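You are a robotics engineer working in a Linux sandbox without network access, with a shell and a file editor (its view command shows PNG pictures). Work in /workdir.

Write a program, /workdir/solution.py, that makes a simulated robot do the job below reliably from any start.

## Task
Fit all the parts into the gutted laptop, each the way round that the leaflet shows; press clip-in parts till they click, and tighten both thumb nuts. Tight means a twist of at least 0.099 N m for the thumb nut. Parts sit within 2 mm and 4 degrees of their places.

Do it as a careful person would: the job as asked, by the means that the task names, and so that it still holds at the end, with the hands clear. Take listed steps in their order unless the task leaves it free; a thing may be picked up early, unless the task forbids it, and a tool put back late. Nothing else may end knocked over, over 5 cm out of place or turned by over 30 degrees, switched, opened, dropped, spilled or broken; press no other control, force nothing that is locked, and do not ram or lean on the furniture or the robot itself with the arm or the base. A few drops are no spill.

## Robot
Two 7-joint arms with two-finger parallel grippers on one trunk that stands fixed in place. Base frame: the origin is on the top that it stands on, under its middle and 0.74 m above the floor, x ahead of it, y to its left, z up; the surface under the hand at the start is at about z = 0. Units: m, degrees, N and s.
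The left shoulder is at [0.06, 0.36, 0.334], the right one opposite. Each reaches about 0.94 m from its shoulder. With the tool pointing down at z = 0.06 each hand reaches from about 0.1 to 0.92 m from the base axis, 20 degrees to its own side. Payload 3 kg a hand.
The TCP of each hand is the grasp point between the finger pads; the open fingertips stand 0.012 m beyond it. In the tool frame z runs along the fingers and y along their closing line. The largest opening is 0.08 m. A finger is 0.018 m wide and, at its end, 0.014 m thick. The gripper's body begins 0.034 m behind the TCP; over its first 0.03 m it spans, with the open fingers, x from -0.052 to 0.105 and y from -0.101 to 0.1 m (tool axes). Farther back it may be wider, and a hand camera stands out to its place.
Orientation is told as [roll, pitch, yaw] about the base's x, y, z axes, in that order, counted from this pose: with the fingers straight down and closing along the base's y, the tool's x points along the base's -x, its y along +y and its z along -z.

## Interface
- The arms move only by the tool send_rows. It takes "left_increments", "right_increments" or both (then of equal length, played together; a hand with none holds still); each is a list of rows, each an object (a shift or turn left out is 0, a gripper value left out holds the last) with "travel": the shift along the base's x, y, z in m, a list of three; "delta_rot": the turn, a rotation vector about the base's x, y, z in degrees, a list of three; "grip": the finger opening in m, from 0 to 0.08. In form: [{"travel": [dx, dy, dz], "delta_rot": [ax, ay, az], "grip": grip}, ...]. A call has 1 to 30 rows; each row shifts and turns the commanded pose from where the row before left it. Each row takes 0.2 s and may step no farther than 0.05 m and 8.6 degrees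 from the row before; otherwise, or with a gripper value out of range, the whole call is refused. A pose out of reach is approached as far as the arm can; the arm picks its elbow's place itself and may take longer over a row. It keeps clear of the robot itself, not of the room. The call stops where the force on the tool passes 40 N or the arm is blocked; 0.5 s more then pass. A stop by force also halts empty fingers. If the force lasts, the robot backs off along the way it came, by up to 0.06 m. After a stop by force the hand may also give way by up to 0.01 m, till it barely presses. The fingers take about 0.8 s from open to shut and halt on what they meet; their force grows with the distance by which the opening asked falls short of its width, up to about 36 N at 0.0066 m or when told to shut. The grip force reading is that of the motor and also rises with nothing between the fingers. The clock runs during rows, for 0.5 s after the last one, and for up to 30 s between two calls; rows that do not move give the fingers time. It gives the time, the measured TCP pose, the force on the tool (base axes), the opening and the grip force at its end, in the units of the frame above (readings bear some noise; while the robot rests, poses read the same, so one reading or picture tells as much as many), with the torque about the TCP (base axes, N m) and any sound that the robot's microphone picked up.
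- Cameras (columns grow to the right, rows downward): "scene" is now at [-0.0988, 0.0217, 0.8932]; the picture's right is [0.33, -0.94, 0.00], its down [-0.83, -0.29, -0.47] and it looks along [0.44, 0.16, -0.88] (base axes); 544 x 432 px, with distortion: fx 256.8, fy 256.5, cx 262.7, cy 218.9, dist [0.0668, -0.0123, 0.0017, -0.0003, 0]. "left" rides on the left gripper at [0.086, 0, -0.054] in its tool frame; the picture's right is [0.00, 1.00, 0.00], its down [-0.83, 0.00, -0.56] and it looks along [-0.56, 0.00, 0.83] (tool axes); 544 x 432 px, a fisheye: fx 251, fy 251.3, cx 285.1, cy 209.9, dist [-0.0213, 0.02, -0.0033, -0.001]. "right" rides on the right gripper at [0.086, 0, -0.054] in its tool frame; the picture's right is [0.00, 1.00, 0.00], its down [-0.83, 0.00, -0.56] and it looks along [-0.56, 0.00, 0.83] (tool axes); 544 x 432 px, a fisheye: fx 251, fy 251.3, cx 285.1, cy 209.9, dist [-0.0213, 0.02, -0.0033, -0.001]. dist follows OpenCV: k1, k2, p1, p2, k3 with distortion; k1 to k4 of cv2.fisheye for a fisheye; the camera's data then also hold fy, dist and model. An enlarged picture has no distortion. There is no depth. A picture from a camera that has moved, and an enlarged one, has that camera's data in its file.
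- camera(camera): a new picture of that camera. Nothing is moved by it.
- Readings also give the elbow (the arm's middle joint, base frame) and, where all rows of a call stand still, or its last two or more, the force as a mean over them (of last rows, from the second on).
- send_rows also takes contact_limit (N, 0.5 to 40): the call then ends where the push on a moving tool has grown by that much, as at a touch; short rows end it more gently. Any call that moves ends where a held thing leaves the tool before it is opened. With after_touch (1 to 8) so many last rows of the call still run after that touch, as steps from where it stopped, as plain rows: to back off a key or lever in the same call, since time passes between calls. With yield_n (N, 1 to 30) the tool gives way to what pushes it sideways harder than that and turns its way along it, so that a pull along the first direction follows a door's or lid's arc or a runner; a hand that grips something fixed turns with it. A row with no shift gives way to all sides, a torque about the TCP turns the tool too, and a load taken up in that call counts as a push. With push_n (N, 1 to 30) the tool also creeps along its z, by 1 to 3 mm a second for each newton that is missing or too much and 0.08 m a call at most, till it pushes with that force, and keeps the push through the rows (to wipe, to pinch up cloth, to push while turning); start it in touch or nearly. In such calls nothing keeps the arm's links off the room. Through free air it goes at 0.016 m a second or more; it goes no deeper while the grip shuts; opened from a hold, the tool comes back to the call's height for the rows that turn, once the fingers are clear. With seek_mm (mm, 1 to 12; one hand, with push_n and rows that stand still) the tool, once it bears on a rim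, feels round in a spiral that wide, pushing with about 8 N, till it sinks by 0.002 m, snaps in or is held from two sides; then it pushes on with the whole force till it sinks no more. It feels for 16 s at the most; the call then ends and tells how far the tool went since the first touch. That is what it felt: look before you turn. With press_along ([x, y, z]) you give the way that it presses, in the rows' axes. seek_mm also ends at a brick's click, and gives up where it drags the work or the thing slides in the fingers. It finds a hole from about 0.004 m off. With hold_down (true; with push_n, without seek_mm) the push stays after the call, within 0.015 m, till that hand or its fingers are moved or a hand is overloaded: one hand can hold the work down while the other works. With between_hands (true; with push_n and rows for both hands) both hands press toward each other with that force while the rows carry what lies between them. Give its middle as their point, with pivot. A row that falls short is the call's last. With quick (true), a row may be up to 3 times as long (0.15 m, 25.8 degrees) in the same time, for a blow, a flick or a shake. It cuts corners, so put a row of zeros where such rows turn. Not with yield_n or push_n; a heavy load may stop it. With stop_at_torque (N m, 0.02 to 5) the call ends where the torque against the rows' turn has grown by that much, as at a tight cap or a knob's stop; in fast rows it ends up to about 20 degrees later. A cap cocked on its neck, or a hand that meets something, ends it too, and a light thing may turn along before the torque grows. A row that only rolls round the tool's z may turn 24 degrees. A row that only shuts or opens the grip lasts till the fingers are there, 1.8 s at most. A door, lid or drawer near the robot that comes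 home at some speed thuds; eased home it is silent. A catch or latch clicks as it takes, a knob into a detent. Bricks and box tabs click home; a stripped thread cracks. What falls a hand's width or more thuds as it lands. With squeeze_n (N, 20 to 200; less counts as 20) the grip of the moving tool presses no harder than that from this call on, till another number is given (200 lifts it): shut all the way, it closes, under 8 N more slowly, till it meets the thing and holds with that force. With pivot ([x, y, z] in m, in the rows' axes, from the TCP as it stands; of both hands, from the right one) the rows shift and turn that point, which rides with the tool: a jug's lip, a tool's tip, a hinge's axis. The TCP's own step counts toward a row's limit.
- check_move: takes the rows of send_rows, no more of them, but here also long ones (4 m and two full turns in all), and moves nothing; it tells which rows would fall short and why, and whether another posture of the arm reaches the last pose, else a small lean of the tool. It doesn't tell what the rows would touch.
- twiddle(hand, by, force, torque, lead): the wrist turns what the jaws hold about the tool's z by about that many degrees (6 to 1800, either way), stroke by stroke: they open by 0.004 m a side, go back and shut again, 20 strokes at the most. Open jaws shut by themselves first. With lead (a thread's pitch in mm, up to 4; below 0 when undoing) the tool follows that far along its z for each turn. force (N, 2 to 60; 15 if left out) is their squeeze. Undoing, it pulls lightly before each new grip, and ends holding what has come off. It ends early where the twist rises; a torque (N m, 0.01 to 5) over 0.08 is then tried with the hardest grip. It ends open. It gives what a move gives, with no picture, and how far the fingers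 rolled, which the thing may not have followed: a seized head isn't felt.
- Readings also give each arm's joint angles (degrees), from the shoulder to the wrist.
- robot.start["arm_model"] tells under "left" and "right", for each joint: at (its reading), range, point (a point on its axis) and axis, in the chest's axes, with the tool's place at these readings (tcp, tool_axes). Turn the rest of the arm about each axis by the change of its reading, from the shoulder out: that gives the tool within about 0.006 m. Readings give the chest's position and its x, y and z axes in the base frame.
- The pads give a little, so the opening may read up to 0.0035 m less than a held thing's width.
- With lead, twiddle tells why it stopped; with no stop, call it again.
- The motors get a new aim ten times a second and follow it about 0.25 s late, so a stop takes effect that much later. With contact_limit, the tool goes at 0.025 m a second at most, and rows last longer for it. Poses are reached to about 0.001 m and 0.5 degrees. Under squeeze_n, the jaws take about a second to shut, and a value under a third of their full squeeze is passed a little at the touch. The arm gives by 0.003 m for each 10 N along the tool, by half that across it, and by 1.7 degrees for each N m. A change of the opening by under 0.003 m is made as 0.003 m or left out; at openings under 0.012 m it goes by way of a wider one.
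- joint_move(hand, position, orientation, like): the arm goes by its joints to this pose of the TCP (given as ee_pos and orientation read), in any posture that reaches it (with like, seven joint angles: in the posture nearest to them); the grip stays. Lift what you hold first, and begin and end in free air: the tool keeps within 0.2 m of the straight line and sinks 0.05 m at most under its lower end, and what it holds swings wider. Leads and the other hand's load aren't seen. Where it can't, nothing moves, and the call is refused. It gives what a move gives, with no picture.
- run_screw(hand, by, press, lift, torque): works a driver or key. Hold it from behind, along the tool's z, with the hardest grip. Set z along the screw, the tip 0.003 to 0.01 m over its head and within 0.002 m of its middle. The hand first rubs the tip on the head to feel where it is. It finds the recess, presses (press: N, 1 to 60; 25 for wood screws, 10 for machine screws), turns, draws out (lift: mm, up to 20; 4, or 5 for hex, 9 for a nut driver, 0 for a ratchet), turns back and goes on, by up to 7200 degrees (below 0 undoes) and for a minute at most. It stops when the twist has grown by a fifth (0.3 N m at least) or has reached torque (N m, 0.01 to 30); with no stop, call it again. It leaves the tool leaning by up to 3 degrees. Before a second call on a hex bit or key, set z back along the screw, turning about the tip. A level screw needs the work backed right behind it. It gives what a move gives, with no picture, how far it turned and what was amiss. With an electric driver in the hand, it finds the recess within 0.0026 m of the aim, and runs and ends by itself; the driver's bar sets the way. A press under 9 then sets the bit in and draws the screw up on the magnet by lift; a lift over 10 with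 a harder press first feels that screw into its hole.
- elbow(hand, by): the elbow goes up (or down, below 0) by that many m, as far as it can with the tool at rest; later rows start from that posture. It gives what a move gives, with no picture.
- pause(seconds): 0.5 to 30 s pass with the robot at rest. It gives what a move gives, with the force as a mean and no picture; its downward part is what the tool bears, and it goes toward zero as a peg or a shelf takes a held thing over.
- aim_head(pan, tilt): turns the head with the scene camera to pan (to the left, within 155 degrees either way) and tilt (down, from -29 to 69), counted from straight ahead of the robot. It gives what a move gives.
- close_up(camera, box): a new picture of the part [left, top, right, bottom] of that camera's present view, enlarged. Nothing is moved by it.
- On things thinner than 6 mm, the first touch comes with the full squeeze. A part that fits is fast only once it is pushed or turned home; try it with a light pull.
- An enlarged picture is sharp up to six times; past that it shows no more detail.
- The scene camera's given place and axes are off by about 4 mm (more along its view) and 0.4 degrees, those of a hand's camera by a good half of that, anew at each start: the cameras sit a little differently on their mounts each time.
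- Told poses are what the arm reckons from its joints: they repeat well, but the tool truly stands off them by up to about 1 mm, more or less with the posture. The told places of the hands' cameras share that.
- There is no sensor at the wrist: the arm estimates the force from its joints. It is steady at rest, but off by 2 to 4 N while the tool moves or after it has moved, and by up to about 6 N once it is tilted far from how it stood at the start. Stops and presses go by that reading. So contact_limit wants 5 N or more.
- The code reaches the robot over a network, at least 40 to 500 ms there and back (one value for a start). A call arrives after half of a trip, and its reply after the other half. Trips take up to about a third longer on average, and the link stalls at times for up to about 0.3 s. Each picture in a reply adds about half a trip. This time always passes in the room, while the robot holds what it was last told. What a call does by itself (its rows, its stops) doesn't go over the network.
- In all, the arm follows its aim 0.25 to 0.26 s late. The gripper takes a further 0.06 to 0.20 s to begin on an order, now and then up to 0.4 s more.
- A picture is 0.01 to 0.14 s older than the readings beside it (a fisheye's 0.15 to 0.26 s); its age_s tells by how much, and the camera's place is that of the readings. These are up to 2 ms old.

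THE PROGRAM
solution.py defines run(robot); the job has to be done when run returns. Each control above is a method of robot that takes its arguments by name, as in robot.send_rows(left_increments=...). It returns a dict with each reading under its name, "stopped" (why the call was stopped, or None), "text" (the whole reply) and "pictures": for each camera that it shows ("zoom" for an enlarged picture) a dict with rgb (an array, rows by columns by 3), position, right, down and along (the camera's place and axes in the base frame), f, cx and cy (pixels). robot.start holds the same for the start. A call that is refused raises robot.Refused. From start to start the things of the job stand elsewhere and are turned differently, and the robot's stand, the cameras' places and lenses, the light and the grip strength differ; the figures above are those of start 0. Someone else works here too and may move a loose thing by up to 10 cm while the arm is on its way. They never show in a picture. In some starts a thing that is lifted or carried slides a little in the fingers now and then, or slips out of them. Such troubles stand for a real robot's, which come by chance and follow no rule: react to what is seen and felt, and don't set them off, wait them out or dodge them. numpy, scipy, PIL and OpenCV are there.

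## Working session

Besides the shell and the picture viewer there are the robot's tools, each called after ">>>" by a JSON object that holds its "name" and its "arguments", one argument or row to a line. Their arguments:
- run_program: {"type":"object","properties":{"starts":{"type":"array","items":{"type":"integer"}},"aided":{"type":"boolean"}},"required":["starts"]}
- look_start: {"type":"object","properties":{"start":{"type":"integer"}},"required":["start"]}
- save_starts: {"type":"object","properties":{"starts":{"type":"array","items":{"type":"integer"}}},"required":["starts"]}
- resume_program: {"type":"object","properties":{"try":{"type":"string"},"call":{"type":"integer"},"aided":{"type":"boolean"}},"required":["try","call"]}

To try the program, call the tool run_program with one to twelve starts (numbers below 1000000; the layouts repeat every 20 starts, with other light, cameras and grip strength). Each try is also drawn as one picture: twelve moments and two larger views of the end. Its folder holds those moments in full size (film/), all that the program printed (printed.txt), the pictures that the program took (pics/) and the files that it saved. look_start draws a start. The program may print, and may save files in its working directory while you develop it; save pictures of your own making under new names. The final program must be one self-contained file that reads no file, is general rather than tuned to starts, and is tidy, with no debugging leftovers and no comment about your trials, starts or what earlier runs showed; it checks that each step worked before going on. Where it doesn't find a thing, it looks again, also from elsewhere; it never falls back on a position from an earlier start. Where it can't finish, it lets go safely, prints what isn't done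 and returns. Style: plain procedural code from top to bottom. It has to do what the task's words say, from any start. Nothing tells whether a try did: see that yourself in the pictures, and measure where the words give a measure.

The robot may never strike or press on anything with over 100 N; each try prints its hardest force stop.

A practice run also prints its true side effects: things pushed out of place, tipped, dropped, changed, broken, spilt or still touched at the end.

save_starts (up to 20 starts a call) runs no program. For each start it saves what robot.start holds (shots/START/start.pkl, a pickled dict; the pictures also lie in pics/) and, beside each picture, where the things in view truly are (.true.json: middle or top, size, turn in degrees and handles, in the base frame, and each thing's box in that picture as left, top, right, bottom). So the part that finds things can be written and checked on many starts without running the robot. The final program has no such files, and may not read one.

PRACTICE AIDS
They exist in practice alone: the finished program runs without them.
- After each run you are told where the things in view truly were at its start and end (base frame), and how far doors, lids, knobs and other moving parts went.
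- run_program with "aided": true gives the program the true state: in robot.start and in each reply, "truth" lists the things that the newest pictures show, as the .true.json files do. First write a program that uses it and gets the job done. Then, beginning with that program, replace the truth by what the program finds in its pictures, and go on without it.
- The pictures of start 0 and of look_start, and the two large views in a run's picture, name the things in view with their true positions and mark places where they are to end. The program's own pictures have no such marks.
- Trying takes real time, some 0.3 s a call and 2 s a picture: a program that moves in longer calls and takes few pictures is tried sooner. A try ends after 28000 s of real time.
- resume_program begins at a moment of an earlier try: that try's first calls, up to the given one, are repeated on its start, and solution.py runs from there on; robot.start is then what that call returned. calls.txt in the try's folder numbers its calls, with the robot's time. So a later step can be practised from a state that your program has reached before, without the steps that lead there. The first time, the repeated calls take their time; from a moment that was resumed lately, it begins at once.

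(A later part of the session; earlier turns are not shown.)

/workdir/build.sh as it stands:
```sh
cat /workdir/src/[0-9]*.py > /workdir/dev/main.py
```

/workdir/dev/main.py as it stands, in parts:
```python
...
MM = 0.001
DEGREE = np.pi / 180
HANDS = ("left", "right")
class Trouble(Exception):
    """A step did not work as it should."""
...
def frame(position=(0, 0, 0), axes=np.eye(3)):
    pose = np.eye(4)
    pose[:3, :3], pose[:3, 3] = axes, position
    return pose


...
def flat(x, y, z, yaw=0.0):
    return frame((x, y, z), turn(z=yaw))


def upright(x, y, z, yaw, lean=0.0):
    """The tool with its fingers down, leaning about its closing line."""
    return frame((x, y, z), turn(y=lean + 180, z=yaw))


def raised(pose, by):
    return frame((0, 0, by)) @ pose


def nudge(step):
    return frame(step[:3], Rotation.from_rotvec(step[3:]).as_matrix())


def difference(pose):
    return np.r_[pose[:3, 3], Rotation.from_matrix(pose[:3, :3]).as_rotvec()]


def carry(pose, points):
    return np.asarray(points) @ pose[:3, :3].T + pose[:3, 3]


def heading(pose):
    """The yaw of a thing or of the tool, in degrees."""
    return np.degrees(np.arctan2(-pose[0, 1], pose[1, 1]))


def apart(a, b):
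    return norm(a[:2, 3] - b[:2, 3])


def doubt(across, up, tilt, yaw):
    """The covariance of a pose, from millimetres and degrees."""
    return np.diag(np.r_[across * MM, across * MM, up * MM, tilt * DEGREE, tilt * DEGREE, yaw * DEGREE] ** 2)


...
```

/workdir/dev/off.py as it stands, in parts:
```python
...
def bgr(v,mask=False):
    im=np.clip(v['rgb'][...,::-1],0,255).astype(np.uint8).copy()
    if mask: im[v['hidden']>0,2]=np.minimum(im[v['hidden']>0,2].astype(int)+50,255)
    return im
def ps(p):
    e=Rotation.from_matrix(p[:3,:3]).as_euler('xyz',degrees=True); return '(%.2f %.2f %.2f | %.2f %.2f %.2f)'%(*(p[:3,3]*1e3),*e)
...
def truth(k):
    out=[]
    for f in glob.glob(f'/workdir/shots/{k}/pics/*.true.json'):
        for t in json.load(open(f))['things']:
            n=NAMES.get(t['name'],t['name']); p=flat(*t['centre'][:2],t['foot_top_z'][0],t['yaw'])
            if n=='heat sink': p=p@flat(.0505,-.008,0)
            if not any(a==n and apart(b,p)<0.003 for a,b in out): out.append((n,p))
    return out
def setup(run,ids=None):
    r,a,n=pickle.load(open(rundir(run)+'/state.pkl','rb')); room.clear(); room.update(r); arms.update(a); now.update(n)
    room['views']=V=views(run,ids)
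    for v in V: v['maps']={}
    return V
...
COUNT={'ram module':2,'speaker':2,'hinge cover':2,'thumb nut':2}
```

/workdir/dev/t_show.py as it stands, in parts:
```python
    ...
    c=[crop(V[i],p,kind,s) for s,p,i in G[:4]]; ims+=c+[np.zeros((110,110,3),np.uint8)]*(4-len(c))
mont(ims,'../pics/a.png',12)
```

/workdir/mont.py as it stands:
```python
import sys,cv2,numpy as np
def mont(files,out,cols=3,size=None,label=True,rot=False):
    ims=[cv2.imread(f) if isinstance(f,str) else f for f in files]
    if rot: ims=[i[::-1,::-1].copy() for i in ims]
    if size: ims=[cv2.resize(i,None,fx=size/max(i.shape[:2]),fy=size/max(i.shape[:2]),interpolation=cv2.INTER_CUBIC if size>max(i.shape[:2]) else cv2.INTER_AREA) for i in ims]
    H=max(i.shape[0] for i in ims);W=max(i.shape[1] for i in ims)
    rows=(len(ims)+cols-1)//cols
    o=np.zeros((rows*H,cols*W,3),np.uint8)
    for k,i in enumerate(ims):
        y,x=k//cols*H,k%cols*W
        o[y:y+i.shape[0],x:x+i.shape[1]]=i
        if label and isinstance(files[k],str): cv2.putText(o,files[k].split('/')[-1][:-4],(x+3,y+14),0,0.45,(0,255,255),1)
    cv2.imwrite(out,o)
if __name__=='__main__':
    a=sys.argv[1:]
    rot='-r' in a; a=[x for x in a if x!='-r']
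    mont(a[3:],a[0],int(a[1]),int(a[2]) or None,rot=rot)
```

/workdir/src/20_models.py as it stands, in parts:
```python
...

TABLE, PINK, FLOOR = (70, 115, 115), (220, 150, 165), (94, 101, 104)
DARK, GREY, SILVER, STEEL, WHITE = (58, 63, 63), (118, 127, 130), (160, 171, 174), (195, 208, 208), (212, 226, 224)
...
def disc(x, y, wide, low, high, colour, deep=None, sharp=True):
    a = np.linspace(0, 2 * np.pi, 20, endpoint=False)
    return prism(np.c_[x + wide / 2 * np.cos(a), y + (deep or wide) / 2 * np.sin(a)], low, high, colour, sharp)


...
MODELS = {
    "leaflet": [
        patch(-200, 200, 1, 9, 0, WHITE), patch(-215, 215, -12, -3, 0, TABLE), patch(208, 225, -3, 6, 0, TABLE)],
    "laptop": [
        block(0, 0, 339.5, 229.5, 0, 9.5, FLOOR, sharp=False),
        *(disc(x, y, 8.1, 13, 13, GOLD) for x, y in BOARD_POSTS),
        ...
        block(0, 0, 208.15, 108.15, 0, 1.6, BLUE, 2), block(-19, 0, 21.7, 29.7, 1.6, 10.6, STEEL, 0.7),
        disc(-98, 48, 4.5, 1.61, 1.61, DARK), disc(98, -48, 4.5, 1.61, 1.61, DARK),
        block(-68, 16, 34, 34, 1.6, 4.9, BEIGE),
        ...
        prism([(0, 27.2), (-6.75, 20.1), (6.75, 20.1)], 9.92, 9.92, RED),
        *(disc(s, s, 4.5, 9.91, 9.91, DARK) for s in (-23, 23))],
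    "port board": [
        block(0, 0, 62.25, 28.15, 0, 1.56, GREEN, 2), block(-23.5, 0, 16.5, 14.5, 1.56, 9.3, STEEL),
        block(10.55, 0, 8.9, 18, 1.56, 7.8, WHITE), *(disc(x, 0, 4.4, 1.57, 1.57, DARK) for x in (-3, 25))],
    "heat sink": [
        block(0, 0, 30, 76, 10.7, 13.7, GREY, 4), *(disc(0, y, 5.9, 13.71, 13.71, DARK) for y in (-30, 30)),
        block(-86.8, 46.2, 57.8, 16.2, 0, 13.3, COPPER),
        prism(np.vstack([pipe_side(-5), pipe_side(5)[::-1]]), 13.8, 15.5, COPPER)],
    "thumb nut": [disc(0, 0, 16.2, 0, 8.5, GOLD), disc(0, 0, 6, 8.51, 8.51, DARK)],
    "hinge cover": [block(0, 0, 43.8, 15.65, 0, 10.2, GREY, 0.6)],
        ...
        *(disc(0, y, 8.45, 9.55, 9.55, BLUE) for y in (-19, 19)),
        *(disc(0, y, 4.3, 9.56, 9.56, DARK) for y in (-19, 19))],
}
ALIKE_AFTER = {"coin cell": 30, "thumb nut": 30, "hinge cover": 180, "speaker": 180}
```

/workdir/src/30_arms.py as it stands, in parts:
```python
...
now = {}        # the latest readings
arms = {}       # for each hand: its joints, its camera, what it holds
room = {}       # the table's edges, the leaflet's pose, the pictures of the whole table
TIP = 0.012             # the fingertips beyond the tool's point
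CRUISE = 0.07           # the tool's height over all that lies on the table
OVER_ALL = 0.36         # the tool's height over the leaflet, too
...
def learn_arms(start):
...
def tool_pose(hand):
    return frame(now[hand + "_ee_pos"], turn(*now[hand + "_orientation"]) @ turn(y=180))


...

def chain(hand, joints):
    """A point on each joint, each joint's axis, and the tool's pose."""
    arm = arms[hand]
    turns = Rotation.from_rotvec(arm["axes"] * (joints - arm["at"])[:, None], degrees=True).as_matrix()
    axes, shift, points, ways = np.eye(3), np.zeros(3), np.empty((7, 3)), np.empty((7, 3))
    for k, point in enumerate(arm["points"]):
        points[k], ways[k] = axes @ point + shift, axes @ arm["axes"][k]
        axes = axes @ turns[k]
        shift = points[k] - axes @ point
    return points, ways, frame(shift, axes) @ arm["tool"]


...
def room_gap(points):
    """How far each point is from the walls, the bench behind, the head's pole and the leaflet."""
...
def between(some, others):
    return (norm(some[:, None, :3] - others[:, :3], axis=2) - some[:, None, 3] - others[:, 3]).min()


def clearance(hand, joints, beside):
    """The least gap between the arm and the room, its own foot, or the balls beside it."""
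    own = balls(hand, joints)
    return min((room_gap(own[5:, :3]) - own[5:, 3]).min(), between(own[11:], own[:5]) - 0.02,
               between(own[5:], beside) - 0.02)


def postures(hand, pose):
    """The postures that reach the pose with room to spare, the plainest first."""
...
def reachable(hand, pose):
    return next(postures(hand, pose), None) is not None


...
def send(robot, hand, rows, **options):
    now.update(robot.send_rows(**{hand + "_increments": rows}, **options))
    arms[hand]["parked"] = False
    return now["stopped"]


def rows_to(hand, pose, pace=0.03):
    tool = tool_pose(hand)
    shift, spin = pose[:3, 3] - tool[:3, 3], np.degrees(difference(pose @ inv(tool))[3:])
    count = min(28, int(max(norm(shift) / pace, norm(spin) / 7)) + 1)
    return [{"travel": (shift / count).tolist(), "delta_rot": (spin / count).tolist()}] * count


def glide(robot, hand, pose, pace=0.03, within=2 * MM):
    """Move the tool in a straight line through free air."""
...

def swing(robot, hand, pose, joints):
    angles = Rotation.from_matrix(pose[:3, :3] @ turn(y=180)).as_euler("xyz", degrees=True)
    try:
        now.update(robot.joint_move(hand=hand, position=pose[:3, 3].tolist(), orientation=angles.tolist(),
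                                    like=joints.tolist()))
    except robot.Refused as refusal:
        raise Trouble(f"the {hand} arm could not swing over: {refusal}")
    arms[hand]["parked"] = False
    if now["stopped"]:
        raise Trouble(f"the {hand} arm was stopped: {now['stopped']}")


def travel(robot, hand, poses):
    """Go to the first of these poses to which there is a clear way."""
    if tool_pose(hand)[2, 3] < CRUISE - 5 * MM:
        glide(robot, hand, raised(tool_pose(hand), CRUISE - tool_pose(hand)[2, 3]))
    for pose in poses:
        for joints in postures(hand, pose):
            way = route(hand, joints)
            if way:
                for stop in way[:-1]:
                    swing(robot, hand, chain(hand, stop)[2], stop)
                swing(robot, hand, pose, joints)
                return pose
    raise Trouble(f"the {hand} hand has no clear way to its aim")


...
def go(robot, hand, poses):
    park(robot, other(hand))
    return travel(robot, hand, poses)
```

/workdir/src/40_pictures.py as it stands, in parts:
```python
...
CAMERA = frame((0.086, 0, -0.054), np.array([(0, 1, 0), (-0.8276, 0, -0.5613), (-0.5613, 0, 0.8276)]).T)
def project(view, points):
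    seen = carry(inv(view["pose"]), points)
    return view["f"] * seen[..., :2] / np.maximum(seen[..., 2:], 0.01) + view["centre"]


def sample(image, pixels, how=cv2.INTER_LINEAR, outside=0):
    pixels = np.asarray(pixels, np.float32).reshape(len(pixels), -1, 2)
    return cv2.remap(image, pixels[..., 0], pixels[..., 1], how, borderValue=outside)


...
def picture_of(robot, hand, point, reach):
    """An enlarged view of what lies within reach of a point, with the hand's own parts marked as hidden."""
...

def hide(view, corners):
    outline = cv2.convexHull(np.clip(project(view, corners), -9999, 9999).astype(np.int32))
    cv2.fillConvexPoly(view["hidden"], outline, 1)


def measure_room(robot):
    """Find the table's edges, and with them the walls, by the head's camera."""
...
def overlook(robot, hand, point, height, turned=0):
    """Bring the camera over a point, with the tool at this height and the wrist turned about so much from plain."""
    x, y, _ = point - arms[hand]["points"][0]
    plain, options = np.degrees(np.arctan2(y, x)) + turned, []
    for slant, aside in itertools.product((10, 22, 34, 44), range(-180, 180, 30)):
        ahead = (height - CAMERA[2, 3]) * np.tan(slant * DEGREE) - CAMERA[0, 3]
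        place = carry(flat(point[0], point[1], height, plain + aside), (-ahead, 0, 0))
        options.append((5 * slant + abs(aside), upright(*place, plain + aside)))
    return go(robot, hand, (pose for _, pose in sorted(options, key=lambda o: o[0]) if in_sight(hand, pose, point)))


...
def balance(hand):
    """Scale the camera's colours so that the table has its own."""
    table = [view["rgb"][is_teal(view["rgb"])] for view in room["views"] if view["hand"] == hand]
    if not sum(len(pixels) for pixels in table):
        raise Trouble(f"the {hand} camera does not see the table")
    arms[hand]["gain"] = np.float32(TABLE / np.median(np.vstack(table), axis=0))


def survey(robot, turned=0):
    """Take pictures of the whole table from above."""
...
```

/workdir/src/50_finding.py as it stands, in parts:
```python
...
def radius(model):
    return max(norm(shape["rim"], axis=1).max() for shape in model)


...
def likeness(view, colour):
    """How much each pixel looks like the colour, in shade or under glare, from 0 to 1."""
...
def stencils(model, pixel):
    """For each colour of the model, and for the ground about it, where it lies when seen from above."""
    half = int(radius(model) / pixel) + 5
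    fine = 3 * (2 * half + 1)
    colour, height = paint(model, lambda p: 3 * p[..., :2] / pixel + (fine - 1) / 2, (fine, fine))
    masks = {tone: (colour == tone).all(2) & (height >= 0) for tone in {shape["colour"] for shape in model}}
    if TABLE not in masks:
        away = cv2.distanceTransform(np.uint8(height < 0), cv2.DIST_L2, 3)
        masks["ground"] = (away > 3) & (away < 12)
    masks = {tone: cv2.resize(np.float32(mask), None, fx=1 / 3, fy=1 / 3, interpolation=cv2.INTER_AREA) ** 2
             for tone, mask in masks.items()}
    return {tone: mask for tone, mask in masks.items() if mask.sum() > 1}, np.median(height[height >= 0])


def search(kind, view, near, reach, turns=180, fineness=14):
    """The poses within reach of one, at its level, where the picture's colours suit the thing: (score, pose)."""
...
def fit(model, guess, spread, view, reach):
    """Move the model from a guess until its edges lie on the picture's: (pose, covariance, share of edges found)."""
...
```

```bash
cd /workdir; python - <<'E'
p='src/20_models.py'; s=open(p).read()
s=s.replace('TABLE, PINK, FLOOR = (70, 115, 115), (220, 150, 165), (94, 101, 104)','TABLE, PINK, FLOOR, HOLE = (70, 115, 115), (220, 150, 165), (94, 101, 104), (45, 50, 50)')
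for a in ('disc(-98, 48, 4.5, 1.61, 1.61, ','disc(98, -48, 4.5, 1.61, 1.61, ','disc(s, s, 4.5, 9.91, 9.91, ','disc(x, 0, 4.4, 1.57, 1.57, ','disc(0, y, 5.9, 13.71, 13.71, ','disc(0, 0, 6, 8.51, 8.51, ','disc(0, y, 4.3, 9.56, 9.56, '):
    assert a+'DARK' in s; s=s.replace(a+'DARK',a+'HOLE')
s=s.rstrip('\n')+'''
TRAY = 14 * MM
CARDS = ("processor", "solid state stick", "wifi card", "ram module", "coin cell")

# The leaflet's steps: each part and where its foot belongs in the laptop.
STEPS = (("main board", 32, 34, 13),
         ("processor", -36, 50, 17.9), ("solid state stick", -24, -6, 17.9), ("wifi card", 121, 62, 17.9),
         ("ram module", 70, 60, 17.9), ("ram module", 70, 10, 17.9), ("coin cell", 121, 12, 17.9),
         ("cooling fan", -123, 54, 9.5), ("port board", -137, -6, 11.9),
         ("heat sink", -36, 50, 9.8), ("thumb nut", -36, 80, 23.5), ("thumb nut", -36, 20, 23.5),
         ("hinge cover", -57, 105, 9.5), ("hinge cover", 57, 105, 9.5), ("charging jack", 158, 72, 9.5),
         ("hard disk", 85, -70, 9.5), ("battery", -44, -70, 9.5), ("speaker", -148, -70, 9.5), ("speaker", 148, -70, 9.5))

# Grips that leave the fingers room in the laptop, the best first: where on the part (x, y), the closing line,
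# the width there, the fingertips' height over the part's foot, and how far over its seat the part is let go.
GRIPS = {"main board": [(-19, 0, "y", 29.7, 7.6, 0)],
         "processor": [(0, 0, "x", 37.7, -1.2, 0)],
         "solid state stick": [(5, 0, "y", 22.1, -1.2, 0)],
         "wifi card": [(0, 0, "x", 22.15, -1.0, 1.2)],
         "ram module": [(0, 0, "y", 30.2, -1.2, 0)],
         "coin cell": [(0, 0, "y", 20.1, 0.3, 2.4)],
         "cooling fan": [(0, 0, "y", 56.2, 4.5, 0), (0, 0, "x", 56.2, 5.5, 0)],
         "port board": [(10.5, 0, "y", 18, 2.5, 0)],
         "heat sink": [(-46, 23, "x", 10, 12, 0)],
         "thumb nut": [(0, 0, "x", 16.2, 4.2, 0)],
         "hinge cover": [(0, 6.5, "x", 43.8, 5.7, 3)],
         "charging jack": [(-2, 0, "y", 13.8, 4.5, 0)],
         "hard disk": [(0, 0, "y", 53.6, 3, 0)],
         "battery": [(0, 0, "y", 55.6, 3, 0)],
         "speaker": [(0, 0, "y", 50.2, 3, 0), (0, 0, "x", 24.1, 4.5, 4.5)]}
# Where a part is pressed home (x, y), and how high it is there.
PRESS = {"main board": (-19, 0, 10.6), "processor": (0, 0, 2.5), "solid state stick": (0, 0, 3.5),
         "wifi card": (0, 0, 3.5), "ram module": (0, 0, 3.27), "coin cell": (0, 0, 2.85), "cooling fan": (0, 0, 9.9),
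         "port board": (10.5, 0, 7.8), "hinge cover": (0, 0, 10.2), "charging jack": (0, 0, 11.3),
         "hard disk": (0, 0, 8.9), "battery": (0, 0, 8.4), "speaker": (0, 0, 9.5)}


'''
open(p,'w').write(s)
p='src/50_finding.py'; s=open(p).read()
s=s.replace('for tone in {shape["colour"] for shape in model}}','for tone in {s["colour"] for s in model} - {HOLE}}')
open(p,'w').write(s)
E
cat > src/60_locating.py <<'E'
# ---------------------------------------------------------------- where the things are

laptop = {}     # its pose, its model with all that is fitted so far, and those parts' poses in it
DRIFT = doubt(0.25, 0.2, 0.05, 0.08)        # what a move of the arm adds to the doubt about a thing's pose


def moved(model, pose, sharp=True):
    return [dict(shape, rim=shape["rim"] @ pose[:2, :2].T + pose[:2, 3], low=shape["low"] + pose[2, 3],
                 high=shape["high"] + pose[2, 3], sharp=shape["sharp"] and sharp) for shape in model]


def corners(model):
    return np.vstack([np.c_[shape["rim"], np.full(len(shape["rim"]), shape[level])]
                      for shape in model for level in ("low", "high")])


def levelled(pose, level):
    return flat(pose[0, 3], pose[1, 3], level, heading(pose))


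def tilt(pose):
    return np.degrees(np.arccos(min(1, abs(pose[2, 2]))))


def within(kind, pose, point, margin=0.0):
    rim = MODELS[kind][0]["rim"]
    return (np.abs(carry(inv(pose), point)[..., :2]) < rim.max(0) + margin).all(-1)


def could_lie(kind, pose):
    """Whether a loose part can be here: on the table, and not in the place of a fitted twin."""
    twins = [laptop["pose"] @ place for name, place in laptop.get("fitted", []) if name == kind]
    return pose[0, 3] > room["front"] - 0.02 and room_gap(pose[None, :3, 3])[0] > 0 \
        and all(apart(pose, twin) > 0.015 for twin in twins)


def sightings(kind, views, near, reach):
    """Where the views show a loose thing of this kind, the surest first: (score, pose)."""
    model, level = MODELS[kind], TRAY if kind in CARDS else 5 * MM if kind == "main board" else 0
    found = []
    for view in views:
        centre = view["point"] if near is None else near[:3, 3]
        start = flat(*centre[:2], level if near is None else max(centre[2], 0), -90)
        found += [(score, pose, view) for score, pose in search(kind, view, start, reach, 40 if kind == "laptop" else 180)
                  if could_lie(kind, pose)]
    checked = []
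    for score, pose, view in sorted(found, key=lambda f: -f[0])[:12]:
        spread = doubt(4, 5, 4 if kind == "main board" else 0.5, 6)
        pose, _, share = fit(model, pose, spread, view, max(3 * MM, radius(model) / 20))
        checked.append((score * share, pose))
    distinct = []
    for score, pose in sorted(checked, key=lambda f: -f[0]):
        if score > 0.15 and all(apart(pose, better) > 0.015 for _, better in distinct):
            distinct.append((score, pose))
    return distinct


def take_stock(robot, kinds, turned=0):
    """Survey the table and note where the things of these kinds seem to be."""
    survey(robot, turned)
    if "leaflet" not in room:
        found = [f for view in room["views"] for f in search("leaflet", view, flat(*view["point"], -90), 0.25, 20)]
        if not found:
            raise Trouble("the leaflet is not in sight")
        room["leaflet"] = max(found, key=lambda f: f[0])[1]
    room["seen"] = {}
    for kind in sorted(kinds, key=lambda k: -radius(MODELS[k])):
        larger = [(name, found[0][1]) for name, found in room["seen"].items() if found and name != "laptop"]
        found = [(score * (0.4 if any(within(*thing, pose[:3, 3]) for thing in larger) else 1), pose)
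                 for score, pose in sightings(kind, room["views"], None, 0.25)]
        room["seen"][kind] = sorted(found, key=lambda f: -f[0])[:4]


def settle(kind, pose, view, reach=2.5 * MM):
    """Fit a loose thing closely; where it lies flat on the table or the tray, use that knowledge."""
    pose, spread, share = fit(MODELS[kind], pose, doubt(3, 4, 3, 4), view, reach)
    for level in (0, TRAY):
        if abs(pose[2, 3] - level) < 1.5 * MM + 2.5 * np.sqrt(spread[2, 2]) and tilt(pose) < 1.5 + 100 * np.sqrt(spread[3, 3]):
            eye = view["pose"][:3, 3]
            pose[:3, 3] += (pose[:3, 3] - eye) * (level - pose[2, 3]) / (pose[2, 3] - eye[2])
            return fit(MODELS[kind], levelled(pose, level), doubt(1.5, 0.35, 0.15, 2), view, 1.2 * MM)
    return pose, spread, share


def look_over(robot, point, height, reach, turned=0):
    """A view of a point from above, by the nearer hand that can get there."""
    for hand in sorted(HANDS, key=lambda h: strain(h, point)):
        try:
            overlook(robot, hand, point, height, turned)
            return picture_of(robot, hand, point, reach)
        except Trouble:
            continue
    raise Trouble("no hand can look there")


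def strain(hand, point):
    return abs(norm(arms[hand]["points"][0, :2] - point[:2]) - 0.46) + 0.08 * arms[hand]["parked"]


def locate(robot, kind):
    """Find a loose part from close by: where it was last seen, and failing that anywhere on the table."""
    for turned in (None, 90, -90):
        if turned is not None:
            print(f"Looking all over the table for the {kind}.")
            take_stock(robot, room["seen"], turned)
        places = room["seen"][kind]
        while places:
            near = places.pop(0)[1]
            for aside in (0, 100):
                view = look_over(robot, near[:3, 3], 0.2, 0.16, aside)
                found = sightings(kind, [view], near, 0.13)
                good = [pose for score, pose in found if score > max(0.28, 0.7 * found[0][0])]
                if good:
                    pose = min(good, key=lambda p: apart(p, near))
                    places[:] = [(s, p) for s, p in places if apart(p, pose) > 0.015]
                    return settle(kind, pose, view)[0], view
    raise Trouble(f"the {kind} is nowhere to be seen")


def find_laptop(robot):
    """Find the laptop anew, by its rim and by whatever is fitted in it."""
    for turned in (0, 90, -90):
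        view = look_over(robot, laptop["pose"][:3, 3], OVER_ALL, 0.3, turned)
        for pose in [laptop["pose"]] + [p for _, p in search("laptop", view, levelled(laptop["pose"], 0), 0.13, 40)[:3]]:
            pose = fit(laptop["model"], pose, doubt(8, 3, 0.3, 3), view, 9 * MM)[0]
            pose, _, share = fit(laptop["model"], pose, doubt(3, 2, 0.3, 1), view, 2.5 * MM)
            if share > 0.45:
                laptop["pose"] = pose
                return
    raise Trouble("the laptop is not to be found")


def calibrate(robot, hand):
    """Feel the laptop's floor, view it from several sides, and work out how the camera truly sits on the hand."""
    spots = carry(laptop["pose"], np.array([(120, -60, 9.5), (100, 50, 9.5), (-100, 30, 9.5), (-110, -60, 9.5)]) * MM)
    spot = min(spots, key=lambda point: strain(hand, point))
    x, y, _ = spot - arms[hand]["points"][0]
    plain = np.degrees(np.arctan2(y, x))
    above = go(robot, hand, [upright(*spot[:2], CRUISE, plain + aside) for aside in (0, 45, -45, 90, -90)])
    grip(robot, hand, 0)
    glide(robot, hand, raised(above, 9.5 * MM + TIP + 5 * MM - CRUISE))
    if not feel(robot, hand, raised(above, 9.5 * MM + TIP - 8 * MM - CRUISE), 6):
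        raise Trouble(f"the {hand} hand does not feel the laptop's floor")
    level = tool_pose(hand)[2, 3] - TIP - 9.5 * MM
    glide(robot, hand, above)
    grip(robot, hand, 0.08)
    views = []
    for aside, height, ahead in ((0, 0.25, 0.05), (0, 0.075, 0), (-80, 0.09, -0.02), (-160, 0.12, -0.04),
                                 (80, 0.09, -0.02), (150, 0.12, -0.04), (30, 0.15, 0.06), (-40, 0.12, -0.05)):
        pose = upright(*carry(flat(*spot[:2], height, plain + aside), (-ahead, 0, 0)), plain + aside)
        if reachable(hand, pose):
            go(robot, hand, [pose])
            views.append(picture_of(robot, hand, spot, 0.16))
    place, mount = levelled(laptop["pose"], level), np.eye(4)
    for spread, reach in ((doubt(6, 4, 0.4, 1), 9 * MM), (doubt(2, 2, 0.4, 0.5), 2.5 * MM), (doubt(2, 2, 0.4, 0.5), MM)):
        seen = []
        for view in views:
            view["pose"] = view["told"] @ mount
            pose, unsure, share = fit(laptop["model"], place, spread, view, reach)
            if share > 0.3:
                seen.append((view["told"], inv(view["pose"]) @ pose, inv(np.linalg.cholesky(unsure + DRIFT))))

        def misses(x):
            truly = place @ flat(x[6], x[7], 0, x[8] / DEGREE)
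            return np.concatenate([x[:6] / (5 * MM, 5 * MM, 5 * MM, 0.006, 0.006, 0.006)] + [
                scale @ difference(inv(told @ nudge(x[:6]) @ relative) @ truly) for told, relative, scale in seen])

        if len(seen) < 3:
            raise Trouble(f"the {hand} camera cannot make out the laptop")
        x = least_squares(misses, np.zeros(9), loss="soft_l1", x_scale=MM).x
        place, mount = place @ flat(x[6], x[7], 0, x[8] / DEGREE), nudge(x[:6])
    arms[hand]["mount"], laptop["pose"] = mount, place


E
python - <<'E'
p='/workdir/src/30_arms.py'; s=open(p).read()
s=s.replace('''def swing(robot''','''def feel(robot, hand, pose, limit):
    """Creep toward a pose until the hand meets something; tell whether it did."""
    return bool(send(robot, hand, rows_to(hand, pose, MM), contact_limit=limit))


def grip(robot, hand, opening):
    send(robot, hand, [{"grip": float(np.clip(opening, 0, 0.08))}, {}])
    return now[hand + "_finger_gap"]


def swing(robot''')
s=s.replace('''            if way:
                for stop in way[:-1]:
                    swing(robot, hand, chain(hand, stop)[2], stop)
                swing(robot, hand, pose, joints)
                return pose
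''','''            if way and all(swing(robot, hand, chain(hand, stop)[2], stop) for stop in way[:-1]) \\
                    and swing(robot, hand, pose, joints):
                return pose
''').replace('''    except robot.Refused as refusal:
        raise Trouble(f"the {hand} arm could not swing over: {refusal}")
''','''    except robot.Refused:
        return False
''').replace('''        raise Trouble(f"the {hand} arm was stopped: {now['stopped']}")
''','''        raise Trouble(f"the {hand} arm was stopped: {now['stopped']}")
    return True
''').replace('between(own[11:], own[:5]) - 0.02','between(own[11:], own[:5]) - 0.012')
open(p,'w').write(s)
E
cat > src/70_handling.py <<'E'
# ---------------------------------------------------------------- taking and setting down a part

def grips(kind):
    """Each way to hold a part, with its cost: the tool's pose on the part, the width, how early to let go."""
    for rank, (x, y, line, width, tip, early) in enumerate(GRIPS[kind]):
        for flip, lean in itertools.product((0, 180), (0, 15, -15, 28, -28)):
            if lean == 0 or kind not in CARDS:
                edge = np.array([0.009 * np.sign(lean) * 0.6, 0, TIP])
                lowest = TIP * np.cos(lean * DEGREE) + 0.009 * abs(np.sin(lean * DEGREE))
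                tool = upright(0, 0, tip * MM + lowest, flip + 90 * (line == "x"), lean)
                tool[:2, 3] = np.array([x, y]) * MM - (tool[:3, :3] @ edge)[:2]
                yield {"cost": 2 * rank + abs(lean) / 6, "tool": tool, "width": width * MM, "early": early * MM}


def variants(kind, pose):
    return [pose @ flat(0, 0, 0, spin) for spin in range(0, 360, ALIKE_AFTER.get(kind, 360))]


def crowding(view, kind, part, hold):
    """How much of the ground where the fingers would come down is taken by other things, from 0 to 1."""
    if kind == "main board" or kind == "port board" or part[2, 3] > 5 * MM:
        return 0.0
    under = [(x, side * (hold["width"] / 2 + y), 0) for x in (-0.008, 0, 0.008) for y in (0.009, 0.014, 0.02) for side in (1, -1)]
    pixels = project(view, carry(part @ hold["tool"], under) * (1, 1, 0))
    return 1 - np.minimum(1, 2 * sample(likeness(view, TABLE), pixels / 2, outside=0.5)).mean()


def effort(hand, pose):
    """How awkward it is to work at a pose; infinite where the hand cannot."""
    joints = next(postures(hand, pose), None)
    if joints is None or not reachable(hand, raised(pose, CRUISE - pose[2, 3])):
        return np.inf
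    return abs(joints[4]) / 50 + max(0, 50 - joints[3]) / 10 + max(0, joints[3] - 160) / 8


def plans(kind, part, seat, view):
    """The ways to take the part and set it in its seat with one grip, the best first: (cost, hand, part, grip)."""
    found = []
    for hand, hold in itertools.product(HANDS, grips(kind)):
        if found and hold["cost"] > min(f[0] for f in found):
            continue
        cost = hold["cost"] + effort(hand, seat @ hold["tool"]) + 0.5 * arms[hand]["parked"]
        for pose in variants(kind, part) if np.isfinite(cost) else []:
            spin = abs((heading(pose) - heading(seat) + 180) % 360 - 180)
            total = cost + effort(hand, pose @ hold["tool"]) + spin / 200 + 12 * crowding(view, kind, pose, hold)
            if np.isfinite(total):
                found.append((total, hand, pose, hold))
    return sorted(found, key=lambda f: f[0])


def view_of(robot, hand, kind, pose):
    return picture_of(robot, hand, carry(pose, corners(MODELS[kind]).mean(0)), 1.15 * radius(MODELS[kind]) + 0.012)


def pick(robot, hand, kind, part, hold):
    """Look at the part from above and from the grip's own side, close on it, and see how it sits in the fingers."""
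    model, opening = MODELS[kind], hold["width"] + (0.008 if kind == "main board" else 0.012)
    hover = raised(part @ hold["tool"], CRUISE + 0.01 - (part @ hold["tool"])[2, 3])
    go(robot, hand, [frame(carry(hover, (-ahead, 0, 0)) * (1, 1, 0) + (0, 0, hover[2, 3]), hover[:3, :3]) for ahead in (0.06, 0.03, 0)])
    grip(robot, hand, opening + 0.02)
    seen, spread, share = settle(kind, part, view_of(robot, hand, kind, part))
    if share < 0.35:
        raise Trouble(f"the {kind} is not where it was")
    glide(robot, hand, raised(seen @ hold["tool"], 0.03))
    glide(robot, hand, raised(seen @ hold["tool"], 0.016), within=0.6 * MM)
    part, spread, share = fit(model, seen, spread + DRIFT, view_of(robot, hand, kind, seen), 1.5 * MM)
    if share < 0.3:
        raise Trouble(f"the {kind} is not where it was")
    grip(robot, hand, opening)
    if feel(robot, hand, part @ hold["tool"], 9):
        raise Trouble(f"the fingers met something on their way to the {kind}")
    glide(robot, hand, part @ hold["tool"], within=0.35 * MM)
    if not hold["width"] - 4.5 * MM < grip(robot, hand, 0) < hold["width"] + 1.5 * MM:
        raise Trouble(f"the fingers did not close on the {kind}")
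    part, spread, share = fit(model, part, spread + doubt(0.6, 0.15, 0.4, 1.5), view_of(robot, hand, kind, part), 1.5 * MM)
    in_hand = inv(tool_pose(hand)) @ part
    rim = carry(in_hand, corners(model[:1] + model[-1:]))
    arms[hand]["load"] = dict(hold, kind=kind, pose=in_hand, balls=np.c_[rim[::max(1, len(rim) // 12)], np.full(len(rim[::max(1, len(rim) // 12)]), 0.004)])
    glide(robot, hand, raised(tool_pose(hand), 0.012), pace=0.004)
    glide(robot, hand, raised(tool_pose(hand), CRUISE - tool_pose(hand)[2, 3]), pace=0.015)


def check_load(robot, hand):
    """See how the part sits in the fingers now."""
    load, tool = arms[hand]["load"], tool_pose(hand)
    if now[hand + "_finger_gap"] < load["width"] - 5 * MM:
        raise Trouble(f"the {load['kind']} has slipped out")
    model, view = MODELS[load["kind"]], view_of(robot, hand, load["kind"], tool @ load["pose"])
    held, _, share = fit(model, tool @ load["pose"], doubt(0.15, 0.1, 0.3, 0.3), view, 0.6 * MM)
    slid, _, better = fit(model, tool @ load["pose"], doubt(2, 2, 5, 3), view, 4 * MM)
    if max(share, better) < 0.3:
        raise Trouble(f"the {load['kind']} has slid too far in the fingers")
    load["pose"] = inv(tool) @ (slid if better > share + 0.06 else held)


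def check_laptop(robot, hand, point, spread, covered=()):
    """Measure the laptop's pose from where the hand is; give the covariance and the view."""
    camera = carry(tool_pose(hand), CAMERA[:3, 3])
    view = picture_of(robot, hand, point + 0.3 * (camera - point) * (1, 1, 0), 0.12)
    if arms[hand]["load"]:
        load = arms[hand]["load"]
        for shape in MODELS[load["kind"]][:3]:
            hide(view, carry(tool_pose(hand) @ load["pose"], corners([shape])), 5)
    pose, unsure, share = fit(laptop["model"] + list(covered), laptop["pose"], spread, view, 2 * np.sqrt(spread[0, 0]) + 0.6 * MM)
    if share < 0.35:
        raise Trouble("the laptop is not where it was")
    laptop["pose"] = pose
    return unsure, view


def set_in(robot, hand, seat):
    """Carry the held part over its seat, line it up by sight, and lower it in."""
    load = arms[hand]["load"]

    def aim(height):
        return raised(laptop["pose"] @ seat @ inv(load["pose"]), height)

    go(robot, hand, [aim(CRUISE - aim(0)[2, 3])])
    unsure = doubt(1.5, 0.6, 0.15, 0.3)
    for height in (0.022, 0.011, 0):
        check_load(robot, hand)
        unsure = check_laptop(robot, hand, (laptop["pose"] @ seat)[:3, 3], unsure)[0] + DRIFT
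        if height:
            glide(robot, hand, aim(height), pace=0.01, within=0.4 * MM)
    glide(robot, hand, aim(0.0105), within=0.25 * MM)
    feel(robot, hand, aim(load["early"]), 8)
    return tool_pose(hand)[2, 3] - aim(0)[2, 3]


def let_go(robot, hand, room_to_open=1.5 * MM):
    grip(robot, hand, max(0.015, arms[hand]["load"]["width"] + 2 * room_to_open))
    arms[hand]["load"] = None
    glide(robot, hand, raised(tool_pose(hand), 0.018), pace=0.006)


def press(robot, hand, kind, seat):
    """Press the part with the shut fingertips; give how far over its seat it stays."""
    x, y, top = np.array(PRESS[kind]) * MM
    spot, tool = carry(laptop["pose"] @ seat, (x, y, top)), tool_pose(hand)
    down = frame(spot - tool[:3, :3] @ (0, 0, TIP), tool[:3, :3])
    glide(robot, hand, raised(down, 0.018))
    grip(robot, hand, 0)
    glide(robot, hand, raised(down, 0.007), pace=0.006, within=0.6 * MM)
    feel(robot, hand, raised(down, -0.003), 6)
    send(robot, hand, [{}] * 12, push_n=30)
    gap = tool_pose(hand)[2, 3] - down[2, 3]
    glide(robot, hand, raised(down, 0.03), pace=0.01)
    return gap


def inspect(robot, hand, kind, seat):
    """Where the part lies in the laptop, seen from over it, and how clearly."""
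    point = (laptop["pose"] @ seat)[:3, 3]
    overlook(robot, hand, point, 0.1, heading(tool_pose(hand)) - bearing_of(hand, point))
    grip(robot, hand, 0.06)
    check_laptop(robot, hand, point, doubt(1.2, 0.6, 0.15, 0.3), moved(MODELS[kind], seat, False))
    view = view_of(robot, hand, kind, laptop["pose"] @ seat)
    pose, _, share = fit(MODELS[kind], laptop["pose"] @ seat, doubt(1.5, 0.7, 1, 2), view, 2 * MM)
    return inv(laptop["pose"]) @ pose, share


E
python - <<'E'
p='/workdir/src/40_pictures.py'; s=open(p).read()
s=s.replace('''def hide(view, corners):''','''def hide(view, corners, margin=1):''').replace('''    cv2.fillConvexPoly(view["hidden"], outline, 1)
''','''    cv2.fillConvexPoly(view["hidden"], outline, 1)
    cv2.polylines(view["hidden"], [outline], True, 1, 2 * margin)
''').replace('''    x, y, _ = point - arms[hand]["points"][0]
    plain, options = np.degrees(np.arctan2(y, x)) + turned, []''','''    plain, options = bearing_of(hand, point) + turned, []''')
open(p,'w').write(s)
p='/workdir/src/30_arms.py'; s=open(p).read()
s=s.replace('''def chain(''','''def bearing_of(hand, point):
    x, y = point[:2] - arms[hand]["points"][0, :2]
    return np.degrees(np.arctan2(y, x))


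def chain(''',1)
open(p,'w').write(s)
p='/workdir/src/60_locating.py'; s=open(p).read()
s=s.replace('''    x, y, _ = spot - arms[hand]["points"][0]
    plain = np.degrees(np.arctan2(y, x))
''','''    plain = bearing_of(hand, spot)
''')
open(p,'w').write(s)
E
cat > src/90_run.py <<'E'
# ---------------------------------------------------------------- the job

def get_ready(robot):
    now.update(robot.start)
    learn_arms(robot.start)
    measure_room(robot)
    for hand in HANDS:
        tool = tool_pose(hand)
        glide(robot, hand, frame((-0.02 * (tool[0, 3] > 0.4), 0, max(0, OVER_ALL - tool[2, 3]))) @ tool)
    take_stock(robot, ["laptop", *GRIPS])
    laptop.update(pose=room["seen"].pop("laptop")[0][1], model=list(MODELS["laptop"]), fitted=[])
    for hand in HANDS[::-1]:
        calibrate(robot, hand)


def run(robot):
    get_ready(robot)
E
sh build.sh; cd dev; cat > t_plan0.py <<'E'
from off import *
cv2.setNumThreads(1)
m.survey=lambda r,t=0:None
for k in map(int,sys.argv[1:]):
    V=setup(f'01[678]_start{k}'); [balance(h) for h in HANDS]; T=truth(k); laptop.clear()
    take_stock(None,['laptop',*GRIPS]); bad=[]
    for kind,G in room['seen'].items():
        n=COUNT.get(kind,1)
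        if len(G)<n or (len(G)>n and G[n][0]>0.7*G[n-1][0]) or G[n-1][0]<0.33: bad.append((kind,[round(float(g[0]),2) for g in G]))
        for p in [p for a,p in T if a==kind]:
            j=[g for s,g in G[:n] if apart(g,p)<0.02]; per=ALIKE_AFTER.get(kind,360)
            if not j: bad.append(('MISS',kind))
            elif per>90 and abs((heading(j[0])-heading(p)+per/2)%per-per/2)>5: bad.append(('YAW',kind))
    pickle.dump((room['leaflet'],room['seen']),open(f'/workdir/dev/seen{k}.pkl','wb')); print(k,'leaflet',np.round(room['leaflet'][:2,3],3),round(heading(room['leaflet'])),bad,flush=True)
E
export OMP_NUM_THREADS=1 OPENBLAS_NUM_THREADS=1; python t_plan0.py $(seq 0 9) & python t_plan0.py $(seq 10 19); wait
```

```text
10 leaflet [0.443 0.298] -90 [('cooling fan', [0.12, 0.06]), ('MISS', 'cooling fan')]
0 leaflet [0.507 0.483] -92 []
11 leaflet [0.507 0.494] -87 []
1 leaflet [0.472 0.389] -87 []
12 leaflet [0.513 0.275] -85 [('cooling fan', [0.11]), ('thumb nut', [0.52, 0.21, 0.07])]
2 leaflet [0.524 0.417] -90 [('cooling fan', [0.11])]
13 leaflet [0.443 0.53 ] -90 [('YAW', 'port board')]
3 leaflet [0.508 0.668] -87 [('cooling fan', []), ('MISS', 'cooling fan')]
14 leaflet [0.533 0.532] -90 [('charging jack', [0.24, 0.18, 0.15, 0.11])]
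4 leaflet [0.482 0.372] -92 []
15 leaflet [0.424 0.383] -90 [('cooling fan', [0.15])]
5 leaflet [0.516 0.549] -87 []
16 leaflet [0.48  0.473] -90 []
6 leaflet [0.516 0.446] -85 [('cooling fan', [0.15, 0.06]), ('MISS', 'cooling fan')]
17 leaflet [0.529 0.619] -90 []
7 leaflet [0.513 0.632] -90 []
18 leaflet [0.451 0.562] -97 [('cooling fan', [0.06]), ('MISS', 'cooling fan')]
8 leaflet [0.473 0.416] -90 []
19 leaflet [0.533 0.515] -90 [('cooling fan', []), ('MISS', 'cooling fan')]
9 leaflet [0.504 0.759] -92 []
```

```bash
cd /workdir/dev; cat > t_leaf.py <<'E'
from off import *
ims=[]
for k in (0,3,18,12,13,19,6,10):
    V=setup(f'01[678]_start{k}'); L,seen=pickle.load(open(f'seen{k}.pkl','rb'))
    v=min(V,key=lambda v:norm(v['point'][:2]-L[:2,3]+[0.1,0.1])); im=bgr(v)
    P=project(v,carry(L,[(-.21,0,0),(.21,0,0),(.21,.148,.267),(-.21,.148,.267)])).astype(np.int32); cv2.polylines(im,[P],True,(255,0,255),2); cv2.putText(im,str(k),(5,30),0,1,(0,255,255),2); ims.append(im)
for k,kind,j in ((13,'port board',0),(14,'charging jack',0),(12,'thumb nut',1),(14,'charging jack',1)):
    V=setup(f'01[678]_start{k}'); L,seen=pickle.load(open(f'seen{k}.pkl','rb')); p=seen[kind][j][1]; print(k,kind,ps(p))
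    v=min(V,key=lambda v:norm(v['point'][:2]-p[:2,3])); u=project(v,p[:3,3]).astype(int); im=cv2.getRectSubPix(bgr(v),(140,140),(float(u[0]),float(u[1]))); ims.append(im)
mont(ims,'../pics/a.png',4,330)
E
python t_leaf.py
```

```text
13 port board (395.61 -87.53 0.50 | 0.05 0.10 -9.26)
14 charging jack (694.07 163.49 0.62 | 0.01 0.12 -121.78)
12 thumb nut (176.68 105.18 -1.47 | -0.01 0.04 -89.98)
14 charging jack (6.36 -282.85 -2.30 | -0.04 -0.12 -81.95)
```

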